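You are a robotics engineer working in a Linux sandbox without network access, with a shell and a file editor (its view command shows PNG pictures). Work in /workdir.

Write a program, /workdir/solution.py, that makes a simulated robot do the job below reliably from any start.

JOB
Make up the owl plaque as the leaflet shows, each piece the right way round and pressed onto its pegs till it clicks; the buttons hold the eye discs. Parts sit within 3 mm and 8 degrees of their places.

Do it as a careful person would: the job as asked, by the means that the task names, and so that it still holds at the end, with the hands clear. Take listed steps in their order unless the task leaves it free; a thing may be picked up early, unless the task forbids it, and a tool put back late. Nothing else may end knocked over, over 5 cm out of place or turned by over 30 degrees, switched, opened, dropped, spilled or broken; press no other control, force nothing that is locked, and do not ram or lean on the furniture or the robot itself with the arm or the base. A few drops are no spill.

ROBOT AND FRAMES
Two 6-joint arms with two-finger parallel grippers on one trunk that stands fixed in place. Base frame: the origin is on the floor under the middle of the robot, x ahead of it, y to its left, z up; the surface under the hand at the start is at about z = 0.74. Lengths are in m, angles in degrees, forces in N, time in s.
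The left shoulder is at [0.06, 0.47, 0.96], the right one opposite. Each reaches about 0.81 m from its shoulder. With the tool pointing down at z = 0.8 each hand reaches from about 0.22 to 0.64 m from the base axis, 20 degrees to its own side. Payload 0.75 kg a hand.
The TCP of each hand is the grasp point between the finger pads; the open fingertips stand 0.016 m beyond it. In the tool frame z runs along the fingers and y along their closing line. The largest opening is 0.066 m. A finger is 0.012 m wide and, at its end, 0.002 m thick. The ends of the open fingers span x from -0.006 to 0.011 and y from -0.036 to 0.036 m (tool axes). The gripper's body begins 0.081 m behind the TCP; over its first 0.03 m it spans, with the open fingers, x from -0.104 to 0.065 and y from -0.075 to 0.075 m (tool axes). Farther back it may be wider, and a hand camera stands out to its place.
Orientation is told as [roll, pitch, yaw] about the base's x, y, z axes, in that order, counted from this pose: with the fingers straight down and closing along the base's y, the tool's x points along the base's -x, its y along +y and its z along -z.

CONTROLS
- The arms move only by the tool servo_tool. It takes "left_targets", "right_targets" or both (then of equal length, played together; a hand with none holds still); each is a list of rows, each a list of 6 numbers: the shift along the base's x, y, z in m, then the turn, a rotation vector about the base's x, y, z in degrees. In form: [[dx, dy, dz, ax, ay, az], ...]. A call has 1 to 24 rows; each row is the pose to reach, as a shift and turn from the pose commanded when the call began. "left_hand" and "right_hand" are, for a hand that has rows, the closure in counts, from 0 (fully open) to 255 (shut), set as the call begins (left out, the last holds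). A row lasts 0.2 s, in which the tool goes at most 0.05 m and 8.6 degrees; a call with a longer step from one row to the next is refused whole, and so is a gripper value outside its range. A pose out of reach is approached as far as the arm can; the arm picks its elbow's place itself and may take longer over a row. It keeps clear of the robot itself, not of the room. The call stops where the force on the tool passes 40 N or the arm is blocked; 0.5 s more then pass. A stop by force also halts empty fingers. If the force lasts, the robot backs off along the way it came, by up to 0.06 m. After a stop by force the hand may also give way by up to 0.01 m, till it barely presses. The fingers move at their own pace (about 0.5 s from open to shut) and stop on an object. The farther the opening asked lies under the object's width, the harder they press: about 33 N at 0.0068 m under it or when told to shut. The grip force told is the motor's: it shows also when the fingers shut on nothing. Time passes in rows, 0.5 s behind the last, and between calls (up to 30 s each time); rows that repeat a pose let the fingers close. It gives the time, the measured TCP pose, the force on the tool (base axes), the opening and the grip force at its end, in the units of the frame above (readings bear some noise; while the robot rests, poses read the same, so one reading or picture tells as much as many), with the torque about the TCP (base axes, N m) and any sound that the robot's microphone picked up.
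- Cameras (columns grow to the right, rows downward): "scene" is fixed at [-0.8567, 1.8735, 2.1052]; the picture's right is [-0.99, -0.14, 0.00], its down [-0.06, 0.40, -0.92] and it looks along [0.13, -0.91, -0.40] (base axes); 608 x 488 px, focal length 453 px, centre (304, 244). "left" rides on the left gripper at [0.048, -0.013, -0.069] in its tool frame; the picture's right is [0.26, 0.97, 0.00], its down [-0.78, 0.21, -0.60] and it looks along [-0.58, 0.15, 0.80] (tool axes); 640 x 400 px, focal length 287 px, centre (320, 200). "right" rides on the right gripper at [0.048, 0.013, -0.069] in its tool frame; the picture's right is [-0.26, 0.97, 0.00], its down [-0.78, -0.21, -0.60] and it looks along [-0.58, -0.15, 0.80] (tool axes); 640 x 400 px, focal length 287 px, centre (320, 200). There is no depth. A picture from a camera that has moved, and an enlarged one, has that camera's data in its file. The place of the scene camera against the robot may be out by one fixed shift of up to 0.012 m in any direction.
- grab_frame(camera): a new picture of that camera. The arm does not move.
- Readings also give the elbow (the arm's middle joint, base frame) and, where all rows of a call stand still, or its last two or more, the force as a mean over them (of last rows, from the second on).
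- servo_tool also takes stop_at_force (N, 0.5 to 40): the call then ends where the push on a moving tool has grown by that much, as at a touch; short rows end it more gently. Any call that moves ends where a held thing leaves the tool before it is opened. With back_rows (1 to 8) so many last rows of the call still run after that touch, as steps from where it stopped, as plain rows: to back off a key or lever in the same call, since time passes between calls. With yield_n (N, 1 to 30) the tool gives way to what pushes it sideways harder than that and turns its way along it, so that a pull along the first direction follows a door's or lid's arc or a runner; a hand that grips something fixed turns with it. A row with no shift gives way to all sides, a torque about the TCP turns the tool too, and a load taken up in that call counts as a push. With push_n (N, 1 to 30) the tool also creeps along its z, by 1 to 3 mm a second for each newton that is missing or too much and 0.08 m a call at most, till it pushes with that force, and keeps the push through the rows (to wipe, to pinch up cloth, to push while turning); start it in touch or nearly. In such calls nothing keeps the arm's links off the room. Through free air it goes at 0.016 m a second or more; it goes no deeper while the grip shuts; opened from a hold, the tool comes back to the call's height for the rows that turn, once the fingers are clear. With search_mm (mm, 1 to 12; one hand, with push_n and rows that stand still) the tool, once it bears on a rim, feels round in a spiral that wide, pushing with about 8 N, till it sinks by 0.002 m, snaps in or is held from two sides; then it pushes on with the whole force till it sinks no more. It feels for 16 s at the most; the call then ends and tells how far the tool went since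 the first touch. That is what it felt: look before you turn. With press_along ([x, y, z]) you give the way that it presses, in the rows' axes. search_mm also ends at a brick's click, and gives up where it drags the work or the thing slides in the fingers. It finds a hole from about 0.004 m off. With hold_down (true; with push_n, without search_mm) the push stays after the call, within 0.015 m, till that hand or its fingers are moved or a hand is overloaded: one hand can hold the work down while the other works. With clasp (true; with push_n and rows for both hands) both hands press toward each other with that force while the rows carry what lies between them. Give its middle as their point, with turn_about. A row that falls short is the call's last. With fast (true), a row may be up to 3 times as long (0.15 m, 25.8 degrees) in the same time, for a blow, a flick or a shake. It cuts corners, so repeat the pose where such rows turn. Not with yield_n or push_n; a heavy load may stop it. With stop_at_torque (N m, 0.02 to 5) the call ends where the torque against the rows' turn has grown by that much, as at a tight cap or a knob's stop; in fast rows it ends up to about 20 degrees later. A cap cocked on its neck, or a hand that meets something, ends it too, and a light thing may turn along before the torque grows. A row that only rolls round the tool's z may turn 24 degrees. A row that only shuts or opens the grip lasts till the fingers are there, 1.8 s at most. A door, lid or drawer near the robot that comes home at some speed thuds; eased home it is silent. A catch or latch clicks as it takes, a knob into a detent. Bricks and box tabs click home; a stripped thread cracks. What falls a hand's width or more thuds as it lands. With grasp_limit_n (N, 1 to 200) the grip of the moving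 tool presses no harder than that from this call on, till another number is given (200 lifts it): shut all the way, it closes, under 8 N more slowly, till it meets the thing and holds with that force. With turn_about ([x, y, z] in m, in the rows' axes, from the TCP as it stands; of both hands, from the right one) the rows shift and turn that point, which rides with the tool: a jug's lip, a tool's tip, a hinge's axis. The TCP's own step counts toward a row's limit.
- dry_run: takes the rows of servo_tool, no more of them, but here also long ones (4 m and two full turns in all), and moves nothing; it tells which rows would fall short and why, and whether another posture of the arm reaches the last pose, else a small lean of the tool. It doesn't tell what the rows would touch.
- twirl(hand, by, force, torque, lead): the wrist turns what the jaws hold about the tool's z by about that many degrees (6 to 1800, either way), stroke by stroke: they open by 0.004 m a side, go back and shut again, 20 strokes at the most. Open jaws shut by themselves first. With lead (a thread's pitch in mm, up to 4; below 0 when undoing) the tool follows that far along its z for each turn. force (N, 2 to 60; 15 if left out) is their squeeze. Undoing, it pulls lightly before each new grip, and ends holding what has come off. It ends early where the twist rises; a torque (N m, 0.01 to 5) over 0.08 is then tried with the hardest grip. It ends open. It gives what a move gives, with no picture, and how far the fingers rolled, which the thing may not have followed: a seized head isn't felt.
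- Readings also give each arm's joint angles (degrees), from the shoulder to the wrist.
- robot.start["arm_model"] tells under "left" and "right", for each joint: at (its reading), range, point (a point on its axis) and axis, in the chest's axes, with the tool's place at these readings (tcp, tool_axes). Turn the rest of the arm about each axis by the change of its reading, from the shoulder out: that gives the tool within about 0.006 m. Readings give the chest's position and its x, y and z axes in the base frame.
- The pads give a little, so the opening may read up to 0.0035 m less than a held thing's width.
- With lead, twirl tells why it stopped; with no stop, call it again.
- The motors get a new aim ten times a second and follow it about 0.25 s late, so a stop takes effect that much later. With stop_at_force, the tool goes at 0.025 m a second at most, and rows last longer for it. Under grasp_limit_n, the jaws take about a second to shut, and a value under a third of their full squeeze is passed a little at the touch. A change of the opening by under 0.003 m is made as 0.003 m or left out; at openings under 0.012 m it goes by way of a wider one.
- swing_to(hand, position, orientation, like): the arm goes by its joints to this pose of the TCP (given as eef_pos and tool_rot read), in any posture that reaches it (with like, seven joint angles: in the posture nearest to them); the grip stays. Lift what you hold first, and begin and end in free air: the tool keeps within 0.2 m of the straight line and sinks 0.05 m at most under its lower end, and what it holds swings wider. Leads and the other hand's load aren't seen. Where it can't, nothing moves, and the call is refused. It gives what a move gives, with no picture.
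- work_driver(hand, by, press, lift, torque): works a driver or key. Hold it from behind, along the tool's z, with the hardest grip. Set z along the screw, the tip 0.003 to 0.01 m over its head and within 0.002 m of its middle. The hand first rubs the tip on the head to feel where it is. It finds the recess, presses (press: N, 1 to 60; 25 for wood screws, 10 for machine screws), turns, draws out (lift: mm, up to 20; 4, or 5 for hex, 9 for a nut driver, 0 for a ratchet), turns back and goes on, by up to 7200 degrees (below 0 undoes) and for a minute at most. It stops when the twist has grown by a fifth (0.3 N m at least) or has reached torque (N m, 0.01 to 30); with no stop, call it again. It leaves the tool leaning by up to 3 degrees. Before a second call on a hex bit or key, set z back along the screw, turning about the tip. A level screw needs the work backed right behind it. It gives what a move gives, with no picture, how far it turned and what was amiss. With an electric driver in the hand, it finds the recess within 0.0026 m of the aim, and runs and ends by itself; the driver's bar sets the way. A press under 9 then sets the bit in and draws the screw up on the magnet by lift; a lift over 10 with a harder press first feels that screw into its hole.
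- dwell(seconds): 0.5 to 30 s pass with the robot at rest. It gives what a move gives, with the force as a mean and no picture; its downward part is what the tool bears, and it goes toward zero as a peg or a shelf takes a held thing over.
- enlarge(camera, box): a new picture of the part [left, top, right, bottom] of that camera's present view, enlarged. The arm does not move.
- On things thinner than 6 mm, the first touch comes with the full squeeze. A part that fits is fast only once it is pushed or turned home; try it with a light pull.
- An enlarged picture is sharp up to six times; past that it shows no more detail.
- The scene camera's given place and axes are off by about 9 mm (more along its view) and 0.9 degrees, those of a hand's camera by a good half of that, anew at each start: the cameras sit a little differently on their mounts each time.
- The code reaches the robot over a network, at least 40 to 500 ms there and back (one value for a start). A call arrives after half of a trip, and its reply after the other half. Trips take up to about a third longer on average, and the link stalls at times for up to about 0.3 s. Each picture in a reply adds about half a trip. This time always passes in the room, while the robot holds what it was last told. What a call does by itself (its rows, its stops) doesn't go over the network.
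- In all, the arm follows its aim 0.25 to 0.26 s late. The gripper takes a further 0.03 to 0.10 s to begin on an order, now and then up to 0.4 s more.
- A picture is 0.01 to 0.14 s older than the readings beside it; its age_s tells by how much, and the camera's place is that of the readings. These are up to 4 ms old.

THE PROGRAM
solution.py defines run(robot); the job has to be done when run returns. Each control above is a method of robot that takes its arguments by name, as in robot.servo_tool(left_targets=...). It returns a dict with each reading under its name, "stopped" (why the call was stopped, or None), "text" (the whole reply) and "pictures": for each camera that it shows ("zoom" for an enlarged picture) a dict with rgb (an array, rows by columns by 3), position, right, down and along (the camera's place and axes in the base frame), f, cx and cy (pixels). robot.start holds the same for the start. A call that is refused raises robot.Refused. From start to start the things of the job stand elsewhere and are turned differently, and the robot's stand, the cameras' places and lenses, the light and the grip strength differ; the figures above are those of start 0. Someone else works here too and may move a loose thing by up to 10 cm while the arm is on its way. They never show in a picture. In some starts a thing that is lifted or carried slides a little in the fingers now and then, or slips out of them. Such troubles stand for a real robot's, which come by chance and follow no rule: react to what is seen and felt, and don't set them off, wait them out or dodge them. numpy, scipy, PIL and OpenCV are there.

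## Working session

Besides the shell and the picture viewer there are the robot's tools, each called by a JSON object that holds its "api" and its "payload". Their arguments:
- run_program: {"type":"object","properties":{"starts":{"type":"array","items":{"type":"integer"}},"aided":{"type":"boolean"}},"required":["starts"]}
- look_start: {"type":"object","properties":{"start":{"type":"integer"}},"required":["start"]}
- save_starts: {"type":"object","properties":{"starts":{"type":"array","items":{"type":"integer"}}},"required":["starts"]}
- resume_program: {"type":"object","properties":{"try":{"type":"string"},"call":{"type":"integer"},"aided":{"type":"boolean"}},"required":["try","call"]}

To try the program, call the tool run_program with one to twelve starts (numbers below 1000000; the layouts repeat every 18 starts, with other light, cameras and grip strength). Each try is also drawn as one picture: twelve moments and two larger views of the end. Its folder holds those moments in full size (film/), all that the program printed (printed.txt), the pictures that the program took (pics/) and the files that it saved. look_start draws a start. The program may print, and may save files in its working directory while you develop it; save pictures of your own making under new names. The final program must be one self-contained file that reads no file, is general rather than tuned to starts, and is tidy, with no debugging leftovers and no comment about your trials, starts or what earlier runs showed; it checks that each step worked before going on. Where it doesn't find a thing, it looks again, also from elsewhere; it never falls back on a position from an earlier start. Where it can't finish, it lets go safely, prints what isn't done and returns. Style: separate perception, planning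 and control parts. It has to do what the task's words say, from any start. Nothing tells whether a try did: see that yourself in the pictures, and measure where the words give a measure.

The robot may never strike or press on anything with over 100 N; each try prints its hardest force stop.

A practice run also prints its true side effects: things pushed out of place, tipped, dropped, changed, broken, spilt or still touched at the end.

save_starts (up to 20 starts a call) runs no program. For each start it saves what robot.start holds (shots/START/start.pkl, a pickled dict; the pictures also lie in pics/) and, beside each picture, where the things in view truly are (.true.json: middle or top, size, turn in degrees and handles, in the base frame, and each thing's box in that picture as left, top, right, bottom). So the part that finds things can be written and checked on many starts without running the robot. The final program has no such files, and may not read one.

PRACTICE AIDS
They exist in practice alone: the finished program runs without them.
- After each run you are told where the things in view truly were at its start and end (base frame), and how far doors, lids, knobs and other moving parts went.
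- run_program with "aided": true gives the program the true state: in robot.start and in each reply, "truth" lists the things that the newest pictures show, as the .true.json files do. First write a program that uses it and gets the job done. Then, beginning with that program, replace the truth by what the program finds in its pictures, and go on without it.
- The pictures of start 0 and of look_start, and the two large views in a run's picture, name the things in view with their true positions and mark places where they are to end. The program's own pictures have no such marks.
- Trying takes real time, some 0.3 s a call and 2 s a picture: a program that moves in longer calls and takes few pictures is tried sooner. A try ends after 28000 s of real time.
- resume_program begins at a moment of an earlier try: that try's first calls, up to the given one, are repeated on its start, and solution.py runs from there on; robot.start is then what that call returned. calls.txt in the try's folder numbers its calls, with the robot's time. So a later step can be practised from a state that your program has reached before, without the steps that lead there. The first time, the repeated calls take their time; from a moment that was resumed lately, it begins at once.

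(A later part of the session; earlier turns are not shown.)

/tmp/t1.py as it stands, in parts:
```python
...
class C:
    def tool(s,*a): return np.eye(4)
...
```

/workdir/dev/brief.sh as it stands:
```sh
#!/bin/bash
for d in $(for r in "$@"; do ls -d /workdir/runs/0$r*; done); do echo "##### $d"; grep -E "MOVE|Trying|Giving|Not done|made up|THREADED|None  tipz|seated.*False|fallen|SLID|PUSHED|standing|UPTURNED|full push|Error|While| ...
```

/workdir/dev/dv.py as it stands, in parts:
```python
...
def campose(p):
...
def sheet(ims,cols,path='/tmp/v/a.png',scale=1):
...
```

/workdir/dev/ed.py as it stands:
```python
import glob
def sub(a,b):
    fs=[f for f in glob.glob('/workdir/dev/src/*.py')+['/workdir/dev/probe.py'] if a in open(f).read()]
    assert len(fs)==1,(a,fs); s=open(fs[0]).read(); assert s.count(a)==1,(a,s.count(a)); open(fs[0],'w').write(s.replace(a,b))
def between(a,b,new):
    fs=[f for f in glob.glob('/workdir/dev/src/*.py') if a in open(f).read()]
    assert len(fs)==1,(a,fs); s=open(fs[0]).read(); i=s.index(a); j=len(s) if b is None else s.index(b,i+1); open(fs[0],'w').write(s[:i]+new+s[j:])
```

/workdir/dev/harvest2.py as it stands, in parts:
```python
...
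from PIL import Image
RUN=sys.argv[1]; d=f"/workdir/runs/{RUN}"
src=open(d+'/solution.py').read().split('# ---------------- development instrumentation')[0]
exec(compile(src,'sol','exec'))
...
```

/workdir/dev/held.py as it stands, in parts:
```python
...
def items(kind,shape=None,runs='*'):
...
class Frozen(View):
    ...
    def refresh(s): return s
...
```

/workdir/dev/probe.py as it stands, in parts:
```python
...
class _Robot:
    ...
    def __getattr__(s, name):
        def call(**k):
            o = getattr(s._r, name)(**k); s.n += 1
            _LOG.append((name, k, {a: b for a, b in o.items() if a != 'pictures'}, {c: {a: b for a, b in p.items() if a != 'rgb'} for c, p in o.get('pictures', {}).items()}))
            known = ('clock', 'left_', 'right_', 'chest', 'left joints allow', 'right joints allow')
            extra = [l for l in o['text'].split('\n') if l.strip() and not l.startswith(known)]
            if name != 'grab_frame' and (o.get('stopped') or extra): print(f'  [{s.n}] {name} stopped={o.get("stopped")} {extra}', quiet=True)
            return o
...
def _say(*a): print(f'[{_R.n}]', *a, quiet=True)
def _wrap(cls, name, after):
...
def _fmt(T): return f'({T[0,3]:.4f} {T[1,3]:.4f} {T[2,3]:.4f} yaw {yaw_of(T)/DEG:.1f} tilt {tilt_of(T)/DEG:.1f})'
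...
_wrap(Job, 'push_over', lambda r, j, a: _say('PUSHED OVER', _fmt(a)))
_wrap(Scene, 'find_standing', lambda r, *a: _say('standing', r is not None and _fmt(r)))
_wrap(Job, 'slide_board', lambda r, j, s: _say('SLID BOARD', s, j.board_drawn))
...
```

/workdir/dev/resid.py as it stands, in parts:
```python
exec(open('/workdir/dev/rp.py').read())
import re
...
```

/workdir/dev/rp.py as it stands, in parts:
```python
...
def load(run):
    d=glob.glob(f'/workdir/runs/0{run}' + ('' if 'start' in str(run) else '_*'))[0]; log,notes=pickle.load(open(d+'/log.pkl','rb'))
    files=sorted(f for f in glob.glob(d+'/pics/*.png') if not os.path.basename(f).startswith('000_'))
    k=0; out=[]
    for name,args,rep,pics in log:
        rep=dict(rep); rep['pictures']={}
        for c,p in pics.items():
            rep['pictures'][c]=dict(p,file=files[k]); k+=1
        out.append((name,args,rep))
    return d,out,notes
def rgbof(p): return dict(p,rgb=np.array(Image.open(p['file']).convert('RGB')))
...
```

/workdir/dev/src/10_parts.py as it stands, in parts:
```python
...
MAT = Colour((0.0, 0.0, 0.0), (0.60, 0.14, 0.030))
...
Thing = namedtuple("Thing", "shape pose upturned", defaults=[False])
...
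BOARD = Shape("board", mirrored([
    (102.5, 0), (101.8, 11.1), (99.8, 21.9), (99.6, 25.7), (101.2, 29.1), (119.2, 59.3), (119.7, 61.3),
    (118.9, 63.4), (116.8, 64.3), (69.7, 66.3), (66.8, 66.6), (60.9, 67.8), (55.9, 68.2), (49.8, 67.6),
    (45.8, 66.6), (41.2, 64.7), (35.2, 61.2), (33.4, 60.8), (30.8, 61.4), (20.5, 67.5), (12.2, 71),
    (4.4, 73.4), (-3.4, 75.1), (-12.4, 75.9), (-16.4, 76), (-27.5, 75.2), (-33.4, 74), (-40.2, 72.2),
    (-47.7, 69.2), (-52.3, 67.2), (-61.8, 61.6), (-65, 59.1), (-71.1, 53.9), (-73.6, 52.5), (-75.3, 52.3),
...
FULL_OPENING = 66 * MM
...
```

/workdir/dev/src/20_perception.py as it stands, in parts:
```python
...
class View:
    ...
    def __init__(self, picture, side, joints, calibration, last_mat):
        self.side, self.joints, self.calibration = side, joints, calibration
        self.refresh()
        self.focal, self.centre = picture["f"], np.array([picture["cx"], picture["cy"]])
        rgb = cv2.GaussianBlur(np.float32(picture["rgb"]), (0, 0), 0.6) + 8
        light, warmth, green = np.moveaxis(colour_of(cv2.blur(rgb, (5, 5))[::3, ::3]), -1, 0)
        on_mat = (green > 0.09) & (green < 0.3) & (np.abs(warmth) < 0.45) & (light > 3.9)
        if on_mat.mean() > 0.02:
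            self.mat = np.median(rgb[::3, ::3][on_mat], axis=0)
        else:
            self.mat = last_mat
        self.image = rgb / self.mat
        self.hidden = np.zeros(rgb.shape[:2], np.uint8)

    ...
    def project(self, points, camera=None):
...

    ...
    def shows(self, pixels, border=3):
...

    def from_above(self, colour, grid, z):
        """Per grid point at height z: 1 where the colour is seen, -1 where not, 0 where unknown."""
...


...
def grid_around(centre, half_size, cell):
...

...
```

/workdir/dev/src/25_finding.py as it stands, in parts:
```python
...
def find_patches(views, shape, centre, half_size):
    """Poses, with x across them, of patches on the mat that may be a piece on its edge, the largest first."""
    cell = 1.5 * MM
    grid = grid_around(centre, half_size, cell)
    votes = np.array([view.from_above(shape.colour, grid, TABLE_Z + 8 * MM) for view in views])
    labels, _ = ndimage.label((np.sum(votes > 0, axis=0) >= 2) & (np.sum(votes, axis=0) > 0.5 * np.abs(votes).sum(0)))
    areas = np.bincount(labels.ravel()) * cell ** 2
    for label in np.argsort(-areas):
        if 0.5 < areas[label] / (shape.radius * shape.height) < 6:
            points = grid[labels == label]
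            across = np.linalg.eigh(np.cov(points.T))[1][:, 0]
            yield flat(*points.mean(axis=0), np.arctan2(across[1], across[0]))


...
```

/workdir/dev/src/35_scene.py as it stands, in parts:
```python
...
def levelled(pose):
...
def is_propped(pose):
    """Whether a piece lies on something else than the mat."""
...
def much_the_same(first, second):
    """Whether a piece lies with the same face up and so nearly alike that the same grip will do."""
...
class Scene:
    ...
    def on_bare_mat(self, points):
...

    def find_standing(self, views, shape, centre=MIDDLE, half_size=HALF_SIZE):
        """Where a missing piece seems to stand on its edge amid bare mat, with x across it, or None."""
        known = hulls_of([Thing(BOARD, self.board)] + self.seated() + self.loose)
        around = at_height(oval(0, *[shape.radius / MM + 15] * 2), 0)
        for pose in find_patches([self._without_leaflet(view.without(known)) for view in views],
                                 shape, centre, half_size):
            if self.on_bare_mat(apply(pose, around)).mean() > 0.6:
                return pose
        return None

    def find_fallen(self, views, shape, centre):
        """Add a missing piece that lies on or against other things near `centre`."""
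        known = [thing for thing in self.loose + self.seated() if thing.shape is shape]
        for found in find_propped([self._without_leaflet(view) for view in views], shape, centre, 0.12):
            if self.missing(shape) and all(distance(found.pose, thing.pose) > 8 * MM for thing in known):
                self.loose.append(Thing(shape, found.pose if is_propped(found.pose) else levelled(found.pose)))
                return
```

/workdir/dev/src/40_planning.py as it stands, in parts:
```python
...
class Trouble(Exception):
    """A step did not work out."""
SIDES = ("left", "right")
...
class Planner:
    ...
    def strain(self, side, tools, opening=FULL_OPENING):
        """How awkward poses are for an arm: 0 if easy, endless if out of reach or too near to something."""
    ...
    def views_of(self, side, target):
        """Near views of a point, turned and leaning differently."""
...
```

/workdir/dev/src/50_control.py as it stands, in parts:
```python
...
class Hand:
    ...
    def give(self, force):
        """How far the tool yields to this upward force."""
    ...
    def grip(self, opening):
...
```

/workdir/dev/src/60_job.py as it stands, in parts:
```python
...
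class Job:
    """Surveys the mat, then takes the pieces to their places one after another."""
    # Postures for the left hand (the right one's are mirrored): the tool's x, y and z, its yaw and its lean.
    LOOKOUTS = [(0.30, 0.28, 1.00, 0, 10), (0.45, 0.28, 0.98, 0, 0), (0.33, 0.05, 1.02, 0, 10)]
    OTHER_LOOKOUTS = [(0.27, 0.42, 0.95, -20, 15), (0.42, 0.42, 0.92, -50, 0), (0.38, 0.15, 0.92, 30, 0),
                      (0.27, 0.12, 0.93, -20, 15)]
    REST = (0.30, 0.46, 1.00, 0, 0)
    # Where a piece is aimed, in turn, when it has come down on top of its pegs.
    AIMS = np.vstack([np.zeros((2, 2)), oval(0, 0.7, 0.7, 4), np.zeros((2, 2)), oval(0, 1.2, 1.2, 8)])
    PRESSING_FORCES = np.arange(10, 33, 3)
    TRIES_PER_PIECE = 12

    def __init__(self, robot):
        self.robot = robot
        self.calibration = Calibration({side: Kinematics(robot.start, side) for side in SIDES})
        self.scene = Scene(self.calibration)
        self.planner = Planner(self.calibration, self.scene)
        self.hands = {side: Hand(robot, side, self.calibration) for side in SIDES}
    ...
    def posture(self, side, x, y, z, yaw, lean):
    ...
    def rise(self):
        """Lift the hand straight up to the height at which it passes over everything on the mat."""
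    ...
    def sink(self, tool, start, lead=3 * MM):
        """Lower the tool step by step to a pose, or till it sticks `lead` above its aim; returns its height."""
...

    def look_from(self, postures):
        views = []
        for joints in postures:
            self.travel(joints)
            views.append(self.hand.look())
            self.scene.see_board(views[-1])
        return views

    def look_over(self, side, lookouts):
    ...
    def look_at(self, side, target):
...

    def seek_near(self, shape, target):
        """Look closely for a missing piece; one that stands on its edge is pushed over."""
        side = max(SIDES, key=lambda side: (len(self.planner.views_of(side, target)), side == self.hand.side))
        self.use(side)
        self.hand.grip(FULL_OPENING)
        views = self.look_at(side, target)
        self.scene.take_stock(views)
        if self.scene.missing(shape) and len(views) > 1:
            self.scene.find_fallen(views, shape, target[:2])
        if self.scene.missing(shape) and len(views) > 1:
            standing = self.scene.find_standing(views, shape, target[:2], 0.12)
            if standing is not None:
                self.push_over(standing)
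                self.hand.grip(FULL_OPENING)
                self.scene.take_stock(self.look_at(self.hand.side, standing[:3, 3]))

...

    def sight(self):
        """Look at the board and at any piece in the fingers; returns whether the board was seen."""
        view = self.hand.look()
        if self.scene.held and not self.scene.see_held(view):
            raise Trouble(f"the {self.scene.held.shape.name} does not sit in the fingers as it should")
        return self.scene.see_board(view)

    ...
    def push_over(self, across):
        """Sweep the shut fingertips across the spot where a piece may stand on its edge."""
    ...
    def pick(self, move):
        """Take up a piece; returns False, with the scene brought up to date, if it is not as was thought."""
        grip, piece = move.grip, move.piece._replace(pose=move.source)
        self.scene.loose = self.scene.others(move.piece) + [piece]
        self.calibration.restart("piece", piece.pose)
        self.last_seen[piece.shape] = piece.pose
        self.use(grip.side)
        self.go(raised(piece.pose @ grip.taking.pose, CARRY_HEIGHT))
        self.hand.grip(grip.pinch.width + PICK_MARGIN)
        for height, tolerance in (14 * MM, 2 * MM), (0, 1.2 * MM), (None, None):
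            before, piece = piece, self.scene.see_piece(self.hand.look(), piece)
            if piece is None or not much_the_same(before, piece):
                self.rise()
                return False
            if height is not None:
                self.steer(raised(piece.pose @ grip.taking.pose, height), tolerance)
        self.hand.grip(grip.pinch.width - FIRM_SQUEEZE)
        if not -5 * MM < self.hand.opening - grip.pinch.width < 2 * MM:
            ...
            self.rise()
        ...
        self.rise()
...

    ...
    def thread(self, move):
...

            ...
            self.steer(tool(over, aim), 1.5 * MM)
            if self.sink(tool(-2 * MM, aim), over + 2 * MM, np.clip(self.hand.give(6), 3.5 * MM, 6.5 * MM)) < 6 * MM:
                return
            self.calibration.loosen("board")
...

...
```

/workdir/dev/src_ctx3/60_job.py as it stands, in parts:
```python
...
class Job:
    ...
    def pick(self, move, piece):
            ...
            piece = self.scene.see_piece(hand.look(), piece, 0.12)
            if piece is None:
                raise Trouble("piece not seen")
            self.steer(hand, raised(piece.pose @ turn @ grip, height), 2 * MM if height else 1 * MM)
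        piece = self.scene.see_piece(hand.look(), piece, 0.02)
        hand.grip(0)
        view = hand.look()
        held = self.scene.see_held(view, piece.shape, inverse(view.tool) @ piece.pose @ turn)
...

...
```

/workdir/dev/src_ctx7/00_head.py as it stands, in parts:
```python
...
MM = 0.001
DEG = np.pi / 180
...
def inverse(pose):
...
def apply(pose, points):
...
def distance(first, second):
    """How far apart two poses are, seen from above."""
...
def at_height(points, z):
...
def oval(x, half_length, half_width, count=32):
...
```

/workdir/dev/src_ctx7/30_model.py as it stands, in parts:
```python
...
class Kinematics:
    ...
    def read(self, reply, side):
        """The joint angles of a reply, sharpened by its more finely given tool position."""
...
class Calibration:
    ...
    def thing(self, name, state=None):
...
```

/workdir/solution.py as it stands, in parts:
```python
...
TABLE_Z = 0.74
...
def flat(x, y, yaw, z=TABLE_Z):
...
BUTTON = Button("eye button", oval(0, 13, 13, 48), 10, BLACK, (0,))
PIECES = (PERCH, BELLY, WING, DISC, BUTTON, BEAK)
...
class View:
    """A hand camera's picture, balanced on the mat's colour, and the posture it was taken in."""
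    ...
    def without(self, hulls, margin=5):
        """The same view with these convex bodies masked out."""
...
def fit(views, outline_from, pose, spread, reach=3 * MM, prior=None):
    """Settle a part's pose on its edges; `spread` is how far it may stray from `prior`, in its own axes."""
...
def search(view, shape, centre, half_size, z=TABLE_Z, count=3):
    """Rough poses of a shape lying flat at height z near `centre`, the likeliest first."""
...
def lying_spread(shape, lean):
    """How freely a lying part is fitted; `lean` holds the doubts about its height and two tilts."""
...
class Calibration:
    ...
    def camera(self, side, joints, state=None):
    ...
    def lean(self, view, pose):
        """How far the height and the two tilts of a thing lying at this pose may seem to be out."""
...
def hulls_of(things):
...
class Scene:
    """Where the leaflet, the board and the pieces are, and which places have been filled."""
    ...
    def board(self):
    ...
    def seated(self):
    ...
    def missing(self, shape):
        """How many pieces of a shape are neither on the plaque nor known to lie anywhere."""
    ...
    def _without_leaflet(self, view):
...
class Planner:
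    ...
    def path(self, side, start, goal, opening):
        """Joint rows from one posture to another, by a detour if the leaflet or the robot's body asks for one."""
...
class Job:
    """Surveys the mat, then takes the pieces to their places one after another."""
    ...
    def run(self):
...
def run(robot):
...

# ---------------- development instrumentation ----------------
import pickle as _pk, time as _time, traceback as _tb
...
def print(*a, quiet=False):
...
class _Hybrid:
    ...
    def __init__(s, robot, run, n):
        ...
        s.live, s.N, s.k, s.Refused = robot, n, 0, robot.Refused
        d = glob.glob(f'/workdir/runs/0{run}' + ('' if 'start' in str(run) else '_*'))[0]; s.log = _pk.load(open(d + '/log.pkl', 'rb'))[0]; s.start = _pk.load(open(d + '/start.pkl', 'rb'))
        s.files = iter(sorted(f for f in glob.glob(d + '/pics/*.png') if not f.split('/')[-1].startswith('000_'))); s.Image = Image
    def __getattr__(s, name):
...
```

```bash
cd /workdir; cat > /tmp/e.py <<'E'
exec(open('/workdir/dev/ed.py').read())
sub('''        self.image = rgb / self.mat
''','''        # A burnt-out patch has lost its tint; a warm white suits all the pale parts.
        rgb[np.all(picture["rgb"] > [249, 249, 220], axis=-1)] *= np.float32([1.07, 1, 0.93])
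        self.image = rgb / self.mat
''')
sub('''            if piece is None or not much_the_same(before, piece):
                self.rise()
                return False
''','''            if piece is None:
                raise Trouble(f"the {before.shape.name} is not seen where it was")
            if not much_the_same(before, piece):
                self.rise()
                return False
''')
sub('''            if self.sink(tool(-2 * MM, aim), over + 2 * MM, np.clip(self.hand.give(6), 3.5 * MM, 6.5 * MM)) < 6 * MM:
''','''            lead = np.clip(self.hand.give(self.THREADING_FORCE), 3.5 * MM, 6.5 * MM)
            if self.sink(tool(-2 * MM, aim), over + 2 * MM, lead) < 6 * MM:
''')
sub("    PRESSING_FORCES = np.arange(10, 33, 3)","    THREADING_FORCE, PRESSING_FORCES = 6, np.arange(10, 33, 3)")
E
python /tmp/e.py; awk 'length>120{print FILENAME": "FNR}' dev/src/*.py; dev/brief.sh 30_start17 30_start12 30_start4 | cut -c1-150; sed -n '/^\[41[0-8]\]/p' runs/033_start2/log.txt
```

```text
##### /workdir/runs/030_start17
[32] === MOVE perch right tilt -8 rock 0.0 cost 1.82  clock None
xxxx[101] THREADED perch bias [-0.35  2.32  1.36  0.56 -0.04 -0.28]
(snap)[118] === MOVE belly left tilt 0 rock 0.0 cost 0.06  clock 173.6
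[147] THREADED belly bias [ 1.22 -0.58  1.43 -0.14 -0.28  0.04]
(snap)[163] === MOVE beak left tilt 0 rock 0.0 cost 0.09  clock 226.0
[179] held True [-0.62 -0.04  0.8   1.55  2.84 -1.47] slid
x[190] held False [-0.62 -0.04  0.8   1.55  2.84 -1.47] slid
Trying again: the beak does not sit in the fingers as it should.
[200] === MOVE beak left tilt 0 rock 0.0 cost 0.14  clock 266.7
[213] held False [0. 0. 0. 0. 0. 0.] slid
Trying again: the beak does not sit in the fingers as it should.
[223] === MOVE beak left tilt 0 rock 0.0 cost 0.20  clock 292.9
[245] THREADED beak bias [ 1.44 -0.28  1.8  -0.19 -0.16 -0.03]
(snap)[259] === MOVE wing left tilt 0 rock 0.0 cost 0.10  clock 333.2
x[296] THREADED wing bias [ 0.51 -0.08  0.69 -0.01  0.09  0.06]
(snap)[310] === MOVE wing right tilt 16 rock 0.0 cost 0.98  clock 388.9
[331] THREADED wing bias [0.59 0.52 0.54 0.17 0.08 0.11]
(snap)[349] === MOVE eye disc left tilt -8 rock 0.0 cost 0.34  clock 434.5
[377] THREADED eye disc bias [-0.12  0.38  1.05  0.08  0.03  0.16]
[380] === MOVE eye disc right tilt -8 rock 0.0 cost 0.45  clock None
x[427] THREADED eye disc bias [ 0.12  1.15  2.43  0.26 -0.23 -0.12]
[430] === MOVE eye button right tilt 8 rock 0.0 cost 0.39  clock None
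[451] THREADED eye button bias [ 1.38  1.68  1.43  0.55 -0.24 -0.15]
(snap)[470] fallen []
[516] fallen []
Trying again: no loose eye button was found.
[563] fallen []
Trying again: no loose eye button was found.
[588] === MOVE eye button left tilt 24 rock 0.0 cost 2.80  clock None
[613] THREADED eye button bias [ 1.25 -0.2   1.71 -0.04 -0.37  0.  ]
(snap)The owl plaque is made up.
##### /workdir/runs/030_start12
[32] === MOVE perch right tilt 0 rock 0.0 cost 0.02  clock None
[39] piece perch None  tipz 15.5
[51] === MOVE perch right tilt 0 rock 0.0 cost 0.02  clock None
[74] THREADED perch bias [ 0.94  0.14  0.5   0.02 -0.13  0.05]
(snap)[90] === MOVE belly left tilt 0 rock 0.0 cost 2.15 RELAY (0.2900 0.0200 0.7400 yaw 150.0 tilt 0.0) clock 188.0
[112] === MOVE belly right tilt 0 rock 0.0 cost 0.10  clock 224.8
[138] THREADED belly bias [ 1.25  0.46  0.93  0.2  -0.24  0.01]
(snap)[152] === MOVE beak left tilt -16 rock 0.0 cost 3.46 RELAY (0.2900 -0.0100 0.7400 yaw 60.0 tilt 0.0) clock 282.8
[176] === MOVE beak right tilt 0 rock 0.0 cost 0.00  clock 323.4
x[211] THREADED beak bias [ 1.65  2.06  2.09  0.27 -0.43  0.17]
(snap)[224] === MOVE wing right tilt 0 rock 0.0 cost 0.04  clock 387.1
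x[258] THREADED wing bias [-0.14 -0.02  0.34 -0.13 -0.09  0.09]
(snap)[272] === MOVE wing left tilt 8 rock 0.0 cost 1.61  clock 447.7
xxxx[348] THREADED wing bias [ 0.23 -0.59  0.51 -0.21 -0.13 -0.05]
(snap)[366] === MOVE eye disc right tilt 0 rock 0.0 cost 0.00  clock 559.3
xx[424] THREADED eye disc bias [ 0.86  0.13  1.13  0.02 -0.03 -0.05]
[427] === MOVE eye disc left tilt 24 rock 0.0 cost 1.94  clock None
[453] THREADED eye disc bias [ 0.59 -0.38  0.71 -0.03 -0.1   0.12]
[456] === MOVE eye button right tilt 0 rock 0.0 cost 0.00  clock None
[483] THREADED eye button bias [ 1.06 -0.27  0.86  0.13 -0.17  0.19]
(snap)[485] === MOVE eye button right tilt 16 rock 0.0 cost 1.30  clock 717.8
x[518] THREADED eye button bias [ 0.06 -0.14  0.3   0.01  0.15 -0.07]
[521] seated eye button False
Trying again: the eye button is not at its place.
[536] fallen [('eye button', '(0.4226 -0.0533 0.7606 yaw 0.2 tilt 7.3)')]
[536] === MOVE eye button right tilt 0 rock 0.0 cost 0.22  clock None
[549] held True [-0.12 -0.24  0.4  -0.26  4.9  -0.07] slid
xxx[592] THREADED eye button bias [-0.25  1.01 -0.6   0.02 -0.05  0.01]
(snap)The owl plaque is made up.
##### /workdir/runs/030_start4
[32] === MOVE perch right tilt -16 rock 0.0 cost 2.32  clock None
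xx[82] THREADED perch bias [ 1.    2.05  0.71  0.49 -0.01 -0.14]
(snap)[98] === MOVE belly left tilt 0 rock 0.0 cost 0.11  clock 185.1
[121] THREADED belly bias [ 0.84 -0.58  1.45 -0.28 -0.22 -0.15]
(snap)[136] === MOVE beak left tilt -8 rock 0.0 cost 0.29  clock 241.2
[141] piece beak None  tipz 16.0
[153] === MOVE beak left tilt 16 rock 7.5 cost 4.42  clock None
[169] held True [-0.57 -0.15 -3.21 -1.31  2.48 -0.11] slid
xx[192] held True [ -3.94  -1.65  -2.97 -14.95  30.24  -0.52] slid
xxxxxxxxxxxx[342] THREADED beak bias [ 0.27 -2.69  2.98  0.01 -0.47 -0.14]
(snap)[355] === MOVE wing left tilt 0 rock 0.0 cost 0.10  clock 511.1
[378] THREADED wing bias [ 1.27 -1.38  0.71 -0.26 -0.03  0.05]
(snap)[392] === MOVE wing right tilt 8 rock 0.0 cost 0.48  clock 567.2
xxxxxxxxxxxxxxxxTrying again: the wing does not go onto its pegs.
[596] === MOVE wing left tilt 16 rock 0.0 cost 0.89  clock 801.3
[616] board False (0.4190 0.0544 0.7400 yaw -11.9 tilt 0.0)  tipz 49.7
[621] board False (0.4197 0.0542 0.7400 yaw -12.0 tilt 0.0)  tipz 27.6
[633] THREADED wing bias [ 0.18 -0.47 -0.33  0.07  0.01  0.11]
(snap)[649] === MOVE eye disc right tilt 24 rock 0.0 cost 2.32  clock 873.4
[685] THREADED eye disc bias [ 0.66 -0.37  0.83 -0.12  0.07 -0.17]
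[688] === MOVE eye disc right tilt 0 rock 0.0 cost 2.76 RELAY (0.2900 -0.0400 0.7400 yaw 60.0 tilt 0.0) clock None
[709] === MOVE eye disc left tilt -8 rock 0.0 cost 0.72  clock 976.8
[746] THREADED eye disc bias [ 0.6  -2.52  0.45 -0.29 -0.26 -0.1 ]
[749] === MOVE eye button right tilt 16 rock 0.0 cost 1.67  clock None
[777] THREADED eye button bias [ 1.34  1.5   1.18  0.25 -0.29 -0.2 ]
(snap)[790] === MOVE eye button right tilt 0 rock 0.0 cost 2.73 RELAY (0.2900 -0.0400 0.7400 yaw 60.0 tilt 0.0) clock 1093.7
[810] === MOVE eye button left tilt -8 rock 0.0 cost 0.67  clock 1127.4
(snap)[834] THREADED eye button bias [ 0.25 -0.68 -0.77 -0.25 -0.45  0.08]
The owl plaque is made up.
[414] sink to 3.2 off [-0.71  1.53 -3.23  0.32  0.07  0.12] F [-4.4 11.3  2.6]
[414] THREADED beak bias [-0.33  1.49  1.25  0.3   0.12 -0.12]
[415] grip 0.0273 -> 0.0273 0.1
[417] board True (0.3470 -0.0807 0.7400 yaw 169.3 tilt 0.0) seen 0.34 agr 0.93 tipz 48.3
[417] seated beak False
[418] grip 0.0343 -> 0.0343 0.0
```

```bash
cd /workdir; grep -E "stock|fallen|piece eye button" runs/030_start17/log.txt | awk '{print substr($0,1,700)}' | sed -n '1p;$p'; grep -E "stock|piece eye button" runs/030_start17/log.txt | cut -c1-160 | tail -22;  grep -h -A6 '"eye button"' shots/17/pics/*.true.json | tr -d ' \n' | cut -c1-700
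```

```text
[32] stock [('eye button', '(0.2573 -0.3117 0.7400 yaw -0.0 tilt 0.0)'), ('eye disc', '(0.2308 0.2180 0.7400 yaw -0.0 tilt 0.0)'), ('belly', '(0.3462 0.2376 0.7400 yaw 58.4 tilt 0.0)'), ('wing', '(0.2252 -0.1723 0.7400 yaw 36.9 tilt 0.0)'), ('beak', '(0.4331 0.3029 0.7400 yaw -59.2 tilt 0.0)'), ('wing', '(0.5349 0.3158 0.7400 yaw -146.7 tilt 0.0)'), ('eye disc', '(0.5017 -0.3220 0.7400 yaw 0.0 tilt 0.0)'), ('perch', '(0.4232 -0.1190 0.7400 yaw -15.1 tilt 0.0)')] leaflet (0.5240 -0.0440 0.7400 yaw -0.5 tilt 0.0)
[597] piece eye button (0.1942 0.0168 0.7400 yaw 9.0 tilt 0.0) seen 1.00 agr 0.79 tipz 4.4
[32] stock [('eye button', '(0.2573 -0.3117 0.7400 yaw -0.0 tilt 0.0)'), ('eye disc', '(0.2308 0.2180 0.7400 yaw -0.0 tilt 0.0)'), ('belly', '(0.3462 0.2376 0.7
[433] piece eye button (0.2580 -0.3093 0.7400 yaw 48.1 tilt 0.0) seen 0.86 agr 0.97 tipz 56.6
[435] piece eye button (0.2584 -0.3088 0.7400 yaw 47.0 tilt 0.0) seen 0.85 agr 0.76 tipz 16.5
[437] piece eye button (0.2586 -0.3088 0.7400 yaw 46.3 tilt 0.0) seen 0.83 agr 0.83 tipz 2.9
[470] stock [] leaflet (0.5240 -0.0440 0.7400 yaw -0.5 tilt 0.0)
[478] stock [] leaflet (0.5240 -0.0440 0.7400 yaw -0.5 tilt 0.0)
[485] stock [] leaflet (0.5240 -0.0440 0.7400 yaw -0.5 tilt 0.0)
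[494] stock [] leaflet (0.5240 -0.0440 0.7400 yaw -0.5 tilt 0.0)
[503] stock [] leaflet (0.5240 -0.0440 0.7400 yaw -0.5 tilt 0.0)
[516] stock [] leaflet (0.5240 -0.0440 0.7400 yaw -0.5 tilt 0.0)
[525] stock [] leaflet (0.5240 -0.0440 0.7400 yaw -0.5 tilt 0.0)
[532] stock [] leaflet (0.5240 -0.0440 0.7400 yaw -0.5 tilt 0.0)
[541] stock [] leaflet (0.5240 -0.0440 0.7400 yaw -0.5 tilt 0.0)
[550] stock [] leaflet (0.5240 -0.0440 0.7400 yaw -0.5 tilt 0.0)
[563] stock [] leaflet (0.5240 -0.0440 0.7400 yaw -0.5 tilt 0.0)
[572] stock [] leaflet (0.5240 -0.0440 0.7400 yaw -0.5 tilt 0.0)
[579] stock [] leaflet (0.5240 -0.0440 0.7400 yaw -0.5 tilt 0.0)
[588] stock [('eye button', '(0.1929 0.0161 0.7400 yaw 0.0 tilt 0.0)')] leaflet (0.5240 -0.0440 0.7400 yaw -0.5 tilt 0.0)
[591] piece eye button (0.1935 0.0175 0.7400 yaw 11.2 tilt 0.0) seen 1.00 agr 0.70 tipz 49.7
[594] piece eye button (0.1940 0.0170 0.7400 yaw 9.2 tilt 0.0) seen 1.00 agr 0.76 tipz 18.4
[597] piece eye button (0.1942 0.0168 0.7400 yaw 9.0 tilt 0.0) seen 1.00 agr 0.79 tipz 4.4
{"time_s":0.0,"things":[{"name":"owlbackboard","centre":[0.356,0.044,0.753],"size":[0.152,0.223,0.026],"yaw":-105.0,"tilt":0,"foot_top_z":[0.74,0.766],"box":[111,0,277,119]},{"name":"eyedisc","centre":[0.505,-0.315,0.745],"size":[0.046,0.045,0.01],"yaw":58.0,"tilt":0,"foot_top_z":[0.74,0.75]},{"name":"owlperch","centre":[0.423,-0.112,0.745],"size":[0.13,0.016,0.011],"yaw":-14.0,"tilt":0,"foot_top_z":[0.74,0.751],"box":[34,0,61,73]},{"name":"owlbelly","centre":[0.344,0.245,0.745],"size":[0.048,0.08,0.011],"yaw":-31.0,"tilt":0,"foot_top_z":[0.74,0.751],"box":[345,18,402,88]},{"name":"owlbeak","centre":[0.429,0.311,0.745],"size":[0.021,0.026,0.011],"yaw":-149.0,"tilt":0,"foot_top_z":[0.74,0.751
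```

```bash
cd /workdir; cat > /tmp/t1.py <<'E'
exec(open('/workdir/dev/rp.py').read())
d,log,notes=load('30_start17'); ims=[]
for n in list(range(1,33))+list(range(471,505))+list(range(580,589)):
    if log[n-1][0]!='grab_frame': continue
    side,p=next(iter(log[n-1][2]['pictures'].items())); cam=campose(p); l=apply(inverse(cam),[.193,.016,.745]); px=np.array([p['cx'],p['cy']])+p['f']*l[:2]/l[2]
    if l[2]>0 and -20<px[0]<660 and -20<px[1]<420:
        im=np.pad(rgbof(p)['rgb'],((80,80),(80,80),(0,0))); x,y=np.int32(px)+80; c=cv2.resize(im[y-50:y+50,x-50:x+50],None,fx=2,fy=2,interpolation=cv2.INTER_CUBIC); cv2.putText(c,f'{n} {side} {l[2]:.2f}',(3,14),0,.5,(255,255,0),1); ims.append(c)
sheet(ims,6)
E
python /tmp/t1.py
```

```text
(no output)
```

View /tmp/v/a.png

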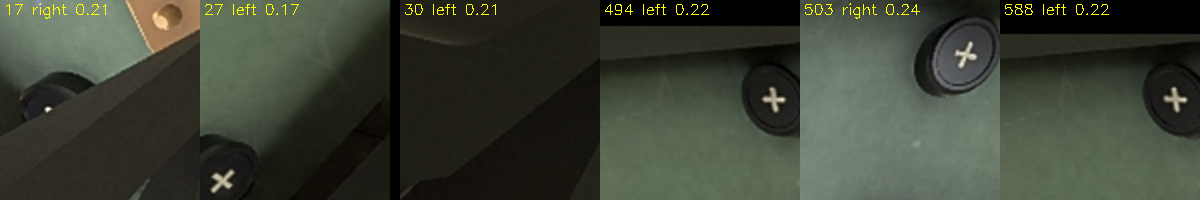

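```bash
cd /workdir; cat > dev/harvest3.py <<'E'
# replays a logged run with the code it ran with and freezes the views given to find_all by take_stock
import sys, glob, pickle, os, copy, numpy as np
from PIL import Image
RUN=sys.argv[1]; LIM=int(sys.argv[2]) if len(sys.argv)>2 else 900; d=f"/workdir/runs/{RUN}"
src=open(d+'/solution.py').read().split('# ---------------- development instrumentation')[0]
exec(compile(src,'sol','exec'))
log=pickle.load(open(d+'/log.pkl','rb'))[0]
files=iter(sorted(f for f in glob.glob(d+'/pics/*.png') if not os.path.basename(f).startswith('000_')))
class Enough(Exception): pass
class R:
    Refused=RuntimeError; start=pickle.load(open(d+'/start.pkl','rb')); n=0; file=None
    def __getattr__(s,name):
        def call(**k):
            if s.n>LIM: raise Enough
            n,a,r,pics=log[s.n]; assert n==name,(s.n,n,name); s.n+=1
            out={}
            for c,p in pics.items():
                s.file=next(files); out[c]=dict(p,rgb=np.array(Image.open(s.file).convert('RGB')))
            return dict(r,pictures=out)
        return call
r=R(); items=[]
oi=View.__init__
def init(s,*a): oi(s,*a); s.file,s.n=r.file,r.n
View.__init__=init
def freeze(v):
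    v.refresh(); return dict(file=v.file,n=v.n,run=RUN,side=v.side,tool=v.tool.copy(),camera=v.camera.copy(),focal=v.focal,centre=v.centre,mat=v.mat,hidden=np.packbits(v.hidden))
old=Scene.take_stock
def take_stock(s,views):
    its=[]
    for view in views:
        clear = s._without_leaflet(view.without(hulls_of(s.seated() + s.loose), margin=0))
        its.append(dict(freeze(clear),kind='stock',shape=None,lean=s.calibration.lean(clear, flat(*s.MIDDLE, 0)),at=r.n,board=s.board.copy(),missing={p.name:s.missing(p) for p in PIECES}))
    old(s,views)
    for it in its: it['loose']=[(t.shape.name,t.pose.copy()) for t in s.loose]
    items.extend(its)
Scene.take_stock=take_stock
try: Job(r).run()
except Exception as e: print('ended',repr(e))
pickle.dump(items,open(f'/workdir/dev/data/s{RUN}.pkl','wb')); print(RUN,len(items),r.n,len(log))
E
export OMP_NUM_THREADS=1 OPENBLAS_NUM_THREADS=1; (python dev/harvest3.py 030_start17 600 &  ls runs | grep -E '^0(29|30)_' | grep -v 030_start17 | xargs -I{} python dev/harvest3.py {} 36; wait) 2>&1 | grep -vE "Trying|made up|ended"
cat > /tmp/t2.py <<'E'
exec(open('/workdir/dev/held.py').read())
for it in items('stock',None,'s030_start17'):
    if it['n'] in (27,494,503,588):
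        v=Frozen(it); print(it['n'],it['lean'])
        for pose in search(v,BUTTON,Scene.MIDDLE,Scene.HALF_SIZE,TABLE_Z,8):
            f=fit([v],BUTTON.seen_from,pose,lying_spread(BUTTON,it['lean']),5*MM); print('  ',np.round(pose[:2,3]*1000),np.round(f.pose[:2,3]*1000),round(f.seen,2),round(f.agreement,2))
E
python /tmp/t2.py
```

```text
029_start0 0 37 659
029_start1 9 37 507
029_start10 6 37 503
030_start17 55 601 628
029_start11 6 37 595
029_start14 6 37 536
029_start15 6 37 166
029_start2 0 37 618
029_start5 0 37 609
029_start6 6 37 678
029_start7 6 37 515
029_start8 6 37 449
029_start9 0 37 482
030_start12 6 37 607
030_start13 6 37 427
030_start15 6 37 502
030_start16 6 37 584
030_start3 0 37 2527
030_start4 6 37 838
494 [0. 0. 0.]
   [194.  15.] [194.  16.] 1.0 0.58
   [391.  31.] [392.  33.] 0.78 0.0
   [ 525. -272.] [ 525. -275.] 0.39 0.01
   [385.  86.] [385.  81.] 0.5 0.01
   [163. -92.] [163. -96.] 0.39 0.12
   [ 560. -296.] [ 563. -296.] 0.33 0.01
503 [0. 0. 0.]
   [193.  20.] [194.  17.] 1.0 0.47
   [ 222. -376.] [ 222. -378.] 0.72 0.06
   [360.  -3.] [364.  -2.] 0.52 0.01
   [ 401. -379.] [ 400. -383.] 1.0 0.15
   [ 374. -377.] [ 373. -383.] 1.0 0.19
   [270. -34.] [271. -36.] 0.26 0.0
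   [ 389. -377.] [ 388. -383.] 1.0 0.15
588 [0. 0. 0.]
   [193.  15.] [193.  16.] 1.0 0.64
   [391.  29.] [394.  33.] 0.76 0.0
   [ 537. -279.] [ 535. -275.] 0.35 0.02
   [385.  86.] [386.  82.] 0.48 0.0
```

```bash
cd /workdir; cat > /tmp/t3.py <<'E'
exec(open('/workdir/dev/held.py').read())
its=[it for it in items('stock',None,'s030_start17') if 471<it['n']<505]; print([(it['n'],it['side']) for it in its])
grid=grid_around((0.42,0),(0.28,0.56),0.02); P=np.dstack([grid,np.full(grid.shape[:2],.745)])
def cover(its):
    c=0
    for it in its:
        v=Frozen(it); l=apply(inverse(v.camera),P); c=c+(v.shows(v.project(P),12)&(l[...,2]>0)&(np.linalg.norm(l,axis=-1)<.45))
    return c
for part in its[:6],its:
    c=cover(part)
    for j in range(c.shape[1]-1,-1,-1): print('%.2f'%grid[0,j,0],''.join(str(min(k,9)) if k else '.' for k in c[::-1,j]))
    print()
pts=[]
for s in range(18):
    seen={}
    for f in glob.glob(f'/workdir/shots/{s}/pics/*.true.json'):
        for t in json.load(open(f))['things']:
            if ('owl' in t['name'] or 'eye' in t['name']) and 'leaf' not in t['name']: seen[tuple(t['centre'])]=t['name']
    pts+=list(seen)
pts=np.array(pts); print(len(pts),np.sort(pts[:,0])[:10],np.sort(pts[:,0])[-6:],np.sort(pts[:,1])[:5],np.sort(pts[:,1])[-5:])
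E
python /tmp/t3.py
```

```text
[(474, 'left'), (476, 'left'), (478, 'left'), (481, 'right'), (483, 'right'), (485, 'right'), (488, 'left'), (490, 'left'), (492, 'left'), (494, 'left'), (497, 'right'), (499, 'right'), (501, 'right'), (503, 'right')]
0.70 ........1111111111..................11111111111111.......
0.68 ......111111111111...................111111111111111.....
0.66 ......111111111111...................1111111111111111....
0.64 ......111111111111.......................11111111111.....
0.62 .......1111111111........................11111111111.....
0.60 ........111111111........................1111111111......
0.58 ........111111111........................222111111.......
0.56 .11.....11112222211.1....................222222211.......
0.54 1111111.122222222121.....................222222222...1111
0.52 11111112222222222222221222212111111111...2222222222111111
0.50 111111222222222222222222233323222222333332222222222221111
0.48 111112222222222222222222233221122222233332222222222221111
0.46 111111222222222222122222112221111112233322222222222221111
0.44 1111111222222222211211111..221111111234222222222222211111
0.42 1111111222222222111.11111..2..111222223111222222222111111
0.40 1111111122221122211222112232..122222223211111122222111111
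0.38 11111111211112223222223..3134333222222322222111111111111.
0.36 .2221...111112223223333..1.21133333222332222111111....111
0.34 11111111111112223333333.2..2.1333333333332222111111111111
0.32 11111111111112222233333.2..2.3333333333222222111111111111
0.30 1111111111111222222222333..3.3333333222222222111111111111
0.28 1111111111111222222222...13222222222222222222111111111111
0.26 1111111111111222222222211.....111111222222222111111111111
0.24 111111111111122222211111..........11111122222111111111111
0.22 11111111111112211111..................1111111111111111111
0.20 111111111111..11.........................111....111111111
0.18 .1111111...........................................111111
0.16 .111...................................................11
0.14 .........................................................

0.70 111.....1112222211..................11112222222211.....11
0.68 111...111112223332...................112222222221111...11
0.66 1111..1111222333331..................1222222322221111.111
0.64 1111..11112333333311..................11122333222111..111
0.62 11111..11233333332211.................11122333332111.1111
0.60 11111...1333333332211..................112233333311..1111
0.58 1111211134433333333211..................13444444431122211
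0.56 123222124444554444432...................14555555441122222
0.54 223333224555555543541....................4555555553223333
0.52 223333455555555555552222333343221222211..5555555555333332
0.50 222333455555555554443345566767554345677775555555555543332
0.48 222334444555555533444335566564444434567775555555555543332
0.46 122333444445555433344344425544433334455755555555554443321
0.44 1123333454445443323433333..422333333456444555555454433221
0.42 1112333555543333223233333..3..223444445333445544555322211
0.40 1112233455553223322444334334..233444445423322355555222211
0.38 11122234544444434334445..4155444334444533344444444222221.
0.36 .2222122445545545335555..1.211444444445433464444331111211
0.34 21122244455545556555554.3..2.2444444555555566553332222212
0.32 22223334444445555566644.3..2.4444444455555556444432222222
0.30 2222333444334555555543444..3.3444444335555554444433332222
0.28 2222333444333455555333...13222233333333455544344433332222
0.26 22222333444445565544433221...1233333333344444344333332222
0.24 222222334444455554433223222222222232233345555444322222222
0.22 222222223344455433331112222222222221123333444333222222222
0.20 222222222222124322221111222222222211111112221111222222222
0.18 .111112211111111111.....1221111111....1111111......111111
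0.16 .111.............11....................................11
0.14 .........................................................

168 [0.23 0.24 0.24 0.25 0.26 0.27 0.27 0.27 0.28 0.28] [0.59 0.6  0.61 0.64 0.65 0.66] [-0.46 -0.45 -0.44 -0.42 -0.41] [0.33 0.35 0.35 0.36 0.37]
```

```bash
cd /workdir; cat > /tmp/t3.py <<'E'
exec(open('/workdir/dev/held.py').read())
import collections
its=[it for it in items('stock',None,'s030_start17') if 471<it['n']<505]
views=[Frozen(it).without([apply(it['board'],BOARD.corners)]) for it in its]
sc=Scene(None)
for v in views: sc.bare_mat|=v.from_above(MAT,sc.GRID,TABLE_Z)>0
for shape in PIECES:
    t=time.time(); around = at_height(oval(0, *[shape.radius / MM + 15] * 2), 0)
    print(shape.name,[(np.round(p[:2,3],3).tolist(),round(sc.on_bare_mat(apply(p,around)).mean(),2)) for p in find_patches(views,shape,sc.MIDDLE,sc.HALF_SIZE)],time.time()-t)
by=collections.defaultdict(list)
for it in items('stock',None,'s*'):
    if it['at']<40: by[it['run']].append(it)
for run,its in by.items():
    views=[Frozen(it).without([apply(it['board'],BOARD.corners)]) for it in its]; sc=Scene(None); out=[]
    for v in views: sc.bare_mat|=v.from_above(MAT,sc.GRID,TABLE_Z)>0
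    for shape in PIECES:
        around = at_height(oval(0, *[shape.radius / MM + 15] * 2), 0); s=''
        for p in find_patches(views,shape,sc.MIDDLE,sc.HALF_SIZE):
            if sc.on_bare_mat(apply(p,around)).mean()>.6:
                near=[n for n,q in its[0]['loose'] if distance(p,q)<.03]; s+='+' if shape.name in near else '(%s)'%near[0] if near else 'F%s'%np.round(p[:2,3],2)
        out.append(shape.name+':'+s)
    print(run,len(its[0]['loose']),out)
E
python /tmp/t3.py
```

```text
perch [] 1.206721305847168
belly [([0.207, 0.454], np.float64(0.19)), ([0.596, -0.243], np.float64(0.47)), ([0.737, 0.402], np.float64(0.53)), ([0.197, 0.538], np.float64(0.0)), ([0.732, -0.192], np.float64(0.56)), ([0.227, 0.541], np.float64(0.0)), ([0.25, 0.44], np.float64(0.28)), ([0.421, 0.473], np.float64(0.0)), ([0.592, 0.167], np.float64(0.5)), ([0.737, 0.179], np.float64(0.81))] 1.0861361026763916
wing [] 1.209320306777954
eye disc [([0.713, -0.025], np.float64(0.0)), ([0.717, -0.094], np.float64(0.09)), ([0.198, 0.537], np.float64(0.0)), ([0.689, 0.012], np.float64(0.03)), ([0.701, 0.158], np.float64(0.62)), ([0.705, -0.193], np.float64(0.34)), ([0.589, 0.168], np.float64(0.53)), ([0.713, -0.231], np.float64(0.69))] 1.2022502422332764
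eye button [([0.193, 0.018], np.float64(0.78)), ([0.584, 0.157], np.float64(0.44)), ([0.303, -0.377], np.float64(0.5)), ([0.17, 0.346], np.float64(0.56)), ([0.554, 0.165], np.float64(0.59)), ([0.174, 0.424], np.float64(0.16)), ([0.618, -0.25], np.float64(0.53)), ([0.194, 0.497], np.float64(0.0))] 1.1707029342651367
beak [] 1.1778128147125244
029_start1 8 ['perch:F[ 0.3  -0.25]', 'belly:(eye disc)(eye disc)', 'wing:++', 'eye disc:', 'eye button:++(eye disc)', 'beak:+']
029_start10 8 ['perch:+', 'belly:(eye disc)F[0.29 0.05]', 'wing:++', 'eye disc:F[0.28 0.04]', 'eye button:++(eye disc)(eye disc)', 'beak:+']
029_start11 9 ['perch:+', 'belly:(eye disc)(eye disc)', 'wing:++', 'eye disc:', 'eye button:++(eye disc)', 'beak:+']
029_start14 9 ['perch:', 'belly:(eye disc)(eye disc)', 'wing:++', 'eye disc:', 'eye button:++(eye disc)(eye disc)', 'beak:+']
029_start15 9 ['perch:', 'belly:(eye disc)(eye disc)', 'wing:++', 'eye disc:', 'eye button:++(eye disc)', 'beak:+']
029_start6 9 ['perch:F[ 0.35 -0.27]F[ 0.4  -0.33]', 'belly:(eye disc)(eye disc)', 'wing:++', 'eye disc:', 'eye button:++(eye disc)F[ 0.43 -0.44]', 'beak:+']
029_start7 9 ['perch:F[ 0.3  -0.38]F[ 0.25 -0.31]', 'belly:(eye disc)(eye disc)', 'wing:++', 'eye disc:+', 'eye button:++(eye disc)', 'beak:+']
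029_start8 9 ['perch:F[ 0.32 -0.21]F[ 0.37 -0.28]', 'belly:(eye disc)(eye disc)', 'wing:++', 'eye disc:', 'eye button:++(eye disc)', 'beak:+']
030_start12 9 ['perch:F[ 0.3  -0.33]', 'belly:(eye disc)', 'wing:++', 'eye disc:+', 'eye button:++', 'beak:+']
030_start13 9 ['perch:+', 'belly:(eye disc)+(eye disc)', 'wing:++', 'eye disc:+', 'eye button:+F[ 0.74 -0.43]+(eye disc)(eye disc)', 'beak:+']
030_start15 9 ['perch:F[ 0.25 -0.32]F[ 0.23 -0.39]', 'belly:(eye disc)(eye disc)', 'wing:++', 'eye disc:', 'eye button:++(eye disc)', 'beak:+']
030_start16 8 ['perch:', 'belly:+(eye disc)', 'wing:++', 'eye disc:', 'eye button:++(eye disc)', 'beak:']
030_start17 8 ['perch:F[ 0.38 -0.11]', 'belly:(eye disc)', 'wing:+', 'eye disc:+(belly)F[0.36 0.27](belly)(belly)', 'eye button:+', 'beak:+']
030_start4 9 ['perch:+', 'belly:(eye disc)(eye disc)', 'wing:++', 'eye disc:F[ 0.63 -0.13]', 'eye button:++F[0.63 0.26](eye disc)', 'beak:+']
```

```bash
cd /workdir; cat > /tmp/e.py <<'E'
exec(open('/workdir/dev/ed.py').read())
between('    def find_standing(','    def find_fallen(','''    def patches(self, views, shape, centre=MIDDLE, half_size=HALF_SIZE):
        """Spots amid bare mat, with x across them, where a missing piece may be though its outline is not seen."""
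        known = hulls_of([Thing(BOARD, self.board)] + self.seated() + self.loose)
        clear = [self._without_leaflet(view.without(known)) for view in views]
        around = at_height(oval(0, shape.radius / MM + 15, shape.radius / MM + 15), 0)
        return [spot for spot in find_patches(clear, shape, centre, half_size)
                if self.on_bare_mat(apply(spot, around)).mean() > 0.6]

''')
sub('''    """Poses, with x across them, of patches on the mat that may be a piece on its edge, the largest first."""
    cell = 1.5 * MM
    grid = grid_around(centre, half_size, cell)
    votes = np.array([view.from_above(shape.colour, grid, TABLE_Z + 8 * MM) for view in views])
    labels, _ = ndimage.label((np.sum(votes > 0, axis=0) >= 2) & (np.sum(votes, axis=0) > 0.5 * np.abs(votes).sum(0)))
''','''    """Poses, with x across them, of patches of about a piece's colour and size, the largest first."""
    cell = 1.5 * MM
    grid = grid_around(centre, half_size, cell)
    votes = np.array([view.from_above(shape.colour, grid, TABLE_Z + 8 * MM) for view in views])
    agreed = (np.sum(votes > 0, axis=0) >= 2) & (votes.sum(axis=0) > np.abs(votes).sum(axis=0) / 2)
    labels = ndimage.label(agreed)[0]
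''')
between('    def seek_near(','    def sight(','''    def seek_near(self, shape, spot):
        """Look closely for a missing piece; one that stands on its edge is pushed over."""
        target = levelled(spot)[:3, 3]
        side = max(SIDES, key=lambda side: (len(self.planner.views_of(side, target)), side == self.hand.side))
        views = self.look_at(side, target)
        self.scene.take_stock(views)
        if self.scene.missing(shape) and len(views) > 1 and not self.scene.find_fallen(views, shape, target[:2]):
            for patch in self.scene.patches(views, shape, target[:2], 0.12)[:1]:
                self.push_over(patch)
                self.scene.take_stock(self.look_at(side, patch[:3, 3]))

    def seek(self, shape):
        """Look for a missing piece where it was last seen, all over the mat, at likely patches and on the board."""
        if shape in self.last_seen:
            self.seek_near(shape, self.last_seen.pop(shape))
        views = []
        for lookouts, side in itertools.product((self.LOOKOUTS, self.OTHER_LOOKOUTS), SIDES):
            if not self.scene.missing(shape):
                return
            views += self.look_over(side, lookouts)
            self.scene.take_stock(views[-len(lookouts):])
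        for spot in self.scene.patches(views, shape)[:2] + [self.scene.board]:
            if self.scene.missing(shape):
                self.seek_near(shape, spot)

''')
sub('''        """Add a missing piece that lies on or against other things near `centre`."""''','''        """Add a missing piece that lies on or against other things near `centre`; returns whether one was found."""''')
sub('''            if self.missing(shape) and all(distance(found.pose, thing.pose) > 8 * MM for thing in known):
                self.loose.append(Thing(shape, found.pose if is_propped(found.pose) else levelled(found.pose)))
                return
''','''            if all(distance(found.pose, thing.pose) > 8 * MM for thing in known):
                self.loose.append(Thing(shape, found.pose if is_propped(found.pose) else levelled(found.pose)))
                return True
        return False
''')
sub('''    def look_from(self, postures):
        views = []
        for joints in postures:
''','''    def look_from(self, postures):
        views = []
        if self.hand.opening < FULL_OPENING - 5 * MM:
            self.hand.grip(FULL_OPENING)
        for joints in postures:
''')
sub("(0.27, 0.12, 0.93, -20, 15)]","(0.27, 0.12, 0.93, -20, 15), (0.29, 0.15, 0.91, -90, 0)]")
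sub("_wrap(Scene, 'find_standing', lambda r, *a: _say('standing', r is not None and _fmt(r)))","_wrap(Scene, 'patches', lambda r, *a: _say('standing', [_fmt(p) for p in r]))")
E
python /tmp/e.py; cat > /tmp/t3.py <<'E'
exec(open('/workdir/dev/rp.py').read())
for st in (0,3,17):
    class R: start=pickle.load(open(f'/workdir/shots/{st}/start.pkl','rb'))
    j=Job(R)
    for side in SIDES:
        for l in Job.OTHER_LOOKOUTS[-2:]:
            q=j.posture(side,*l); print(st,side,q/DEG,j.planner.strain(side,j.calibration.tool(side,q)))
E
python /tmp/t3.py
```

```text
0 left [54.9  21.43 86.95  8.58 84.13 33.02] 0.005047038920480218
0 left [ 54.33  12.66 103.    -0.03  64.38 -35.72] 0.005907179066837275
0 right [54.88 21.36 87.07  8.59 84.08 33.03] 0.005051302102291742
0 right [ 54.3   12.6  103.09  -0.03  64.34 -35.7 ] 0.005900925461825195
3 left [54.89 21.39 87.03  8.58 84.09 33.02] 0.005048118409316764
3 left [ 54.31  12.63 103.06  -0.03  64.36 -35.72] 0.005907293135914727
3 right [54.89 21.38 87.03  8.59 84.09 33.02] 0.00504889047200318
3 right [ 54.31  12.62 103.05  -0.02  64.35 -35.72] 0.005907657799428554
17 left [54.89 21.42 86.96  8.57 84.12 33.  ] 0.005041593548739545
17 left [ 54.31  12.65 103.01  -0.04  64.37 -35.75] 0.005915801388009302
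17 right [54.87 21.38 87.03  8.58 84.1  33.03] 0.0050509408755462755
17 right [ 54.3   12.62 103.06  -0.03  64.36 -35.7 ] 0.005901421820467576
```

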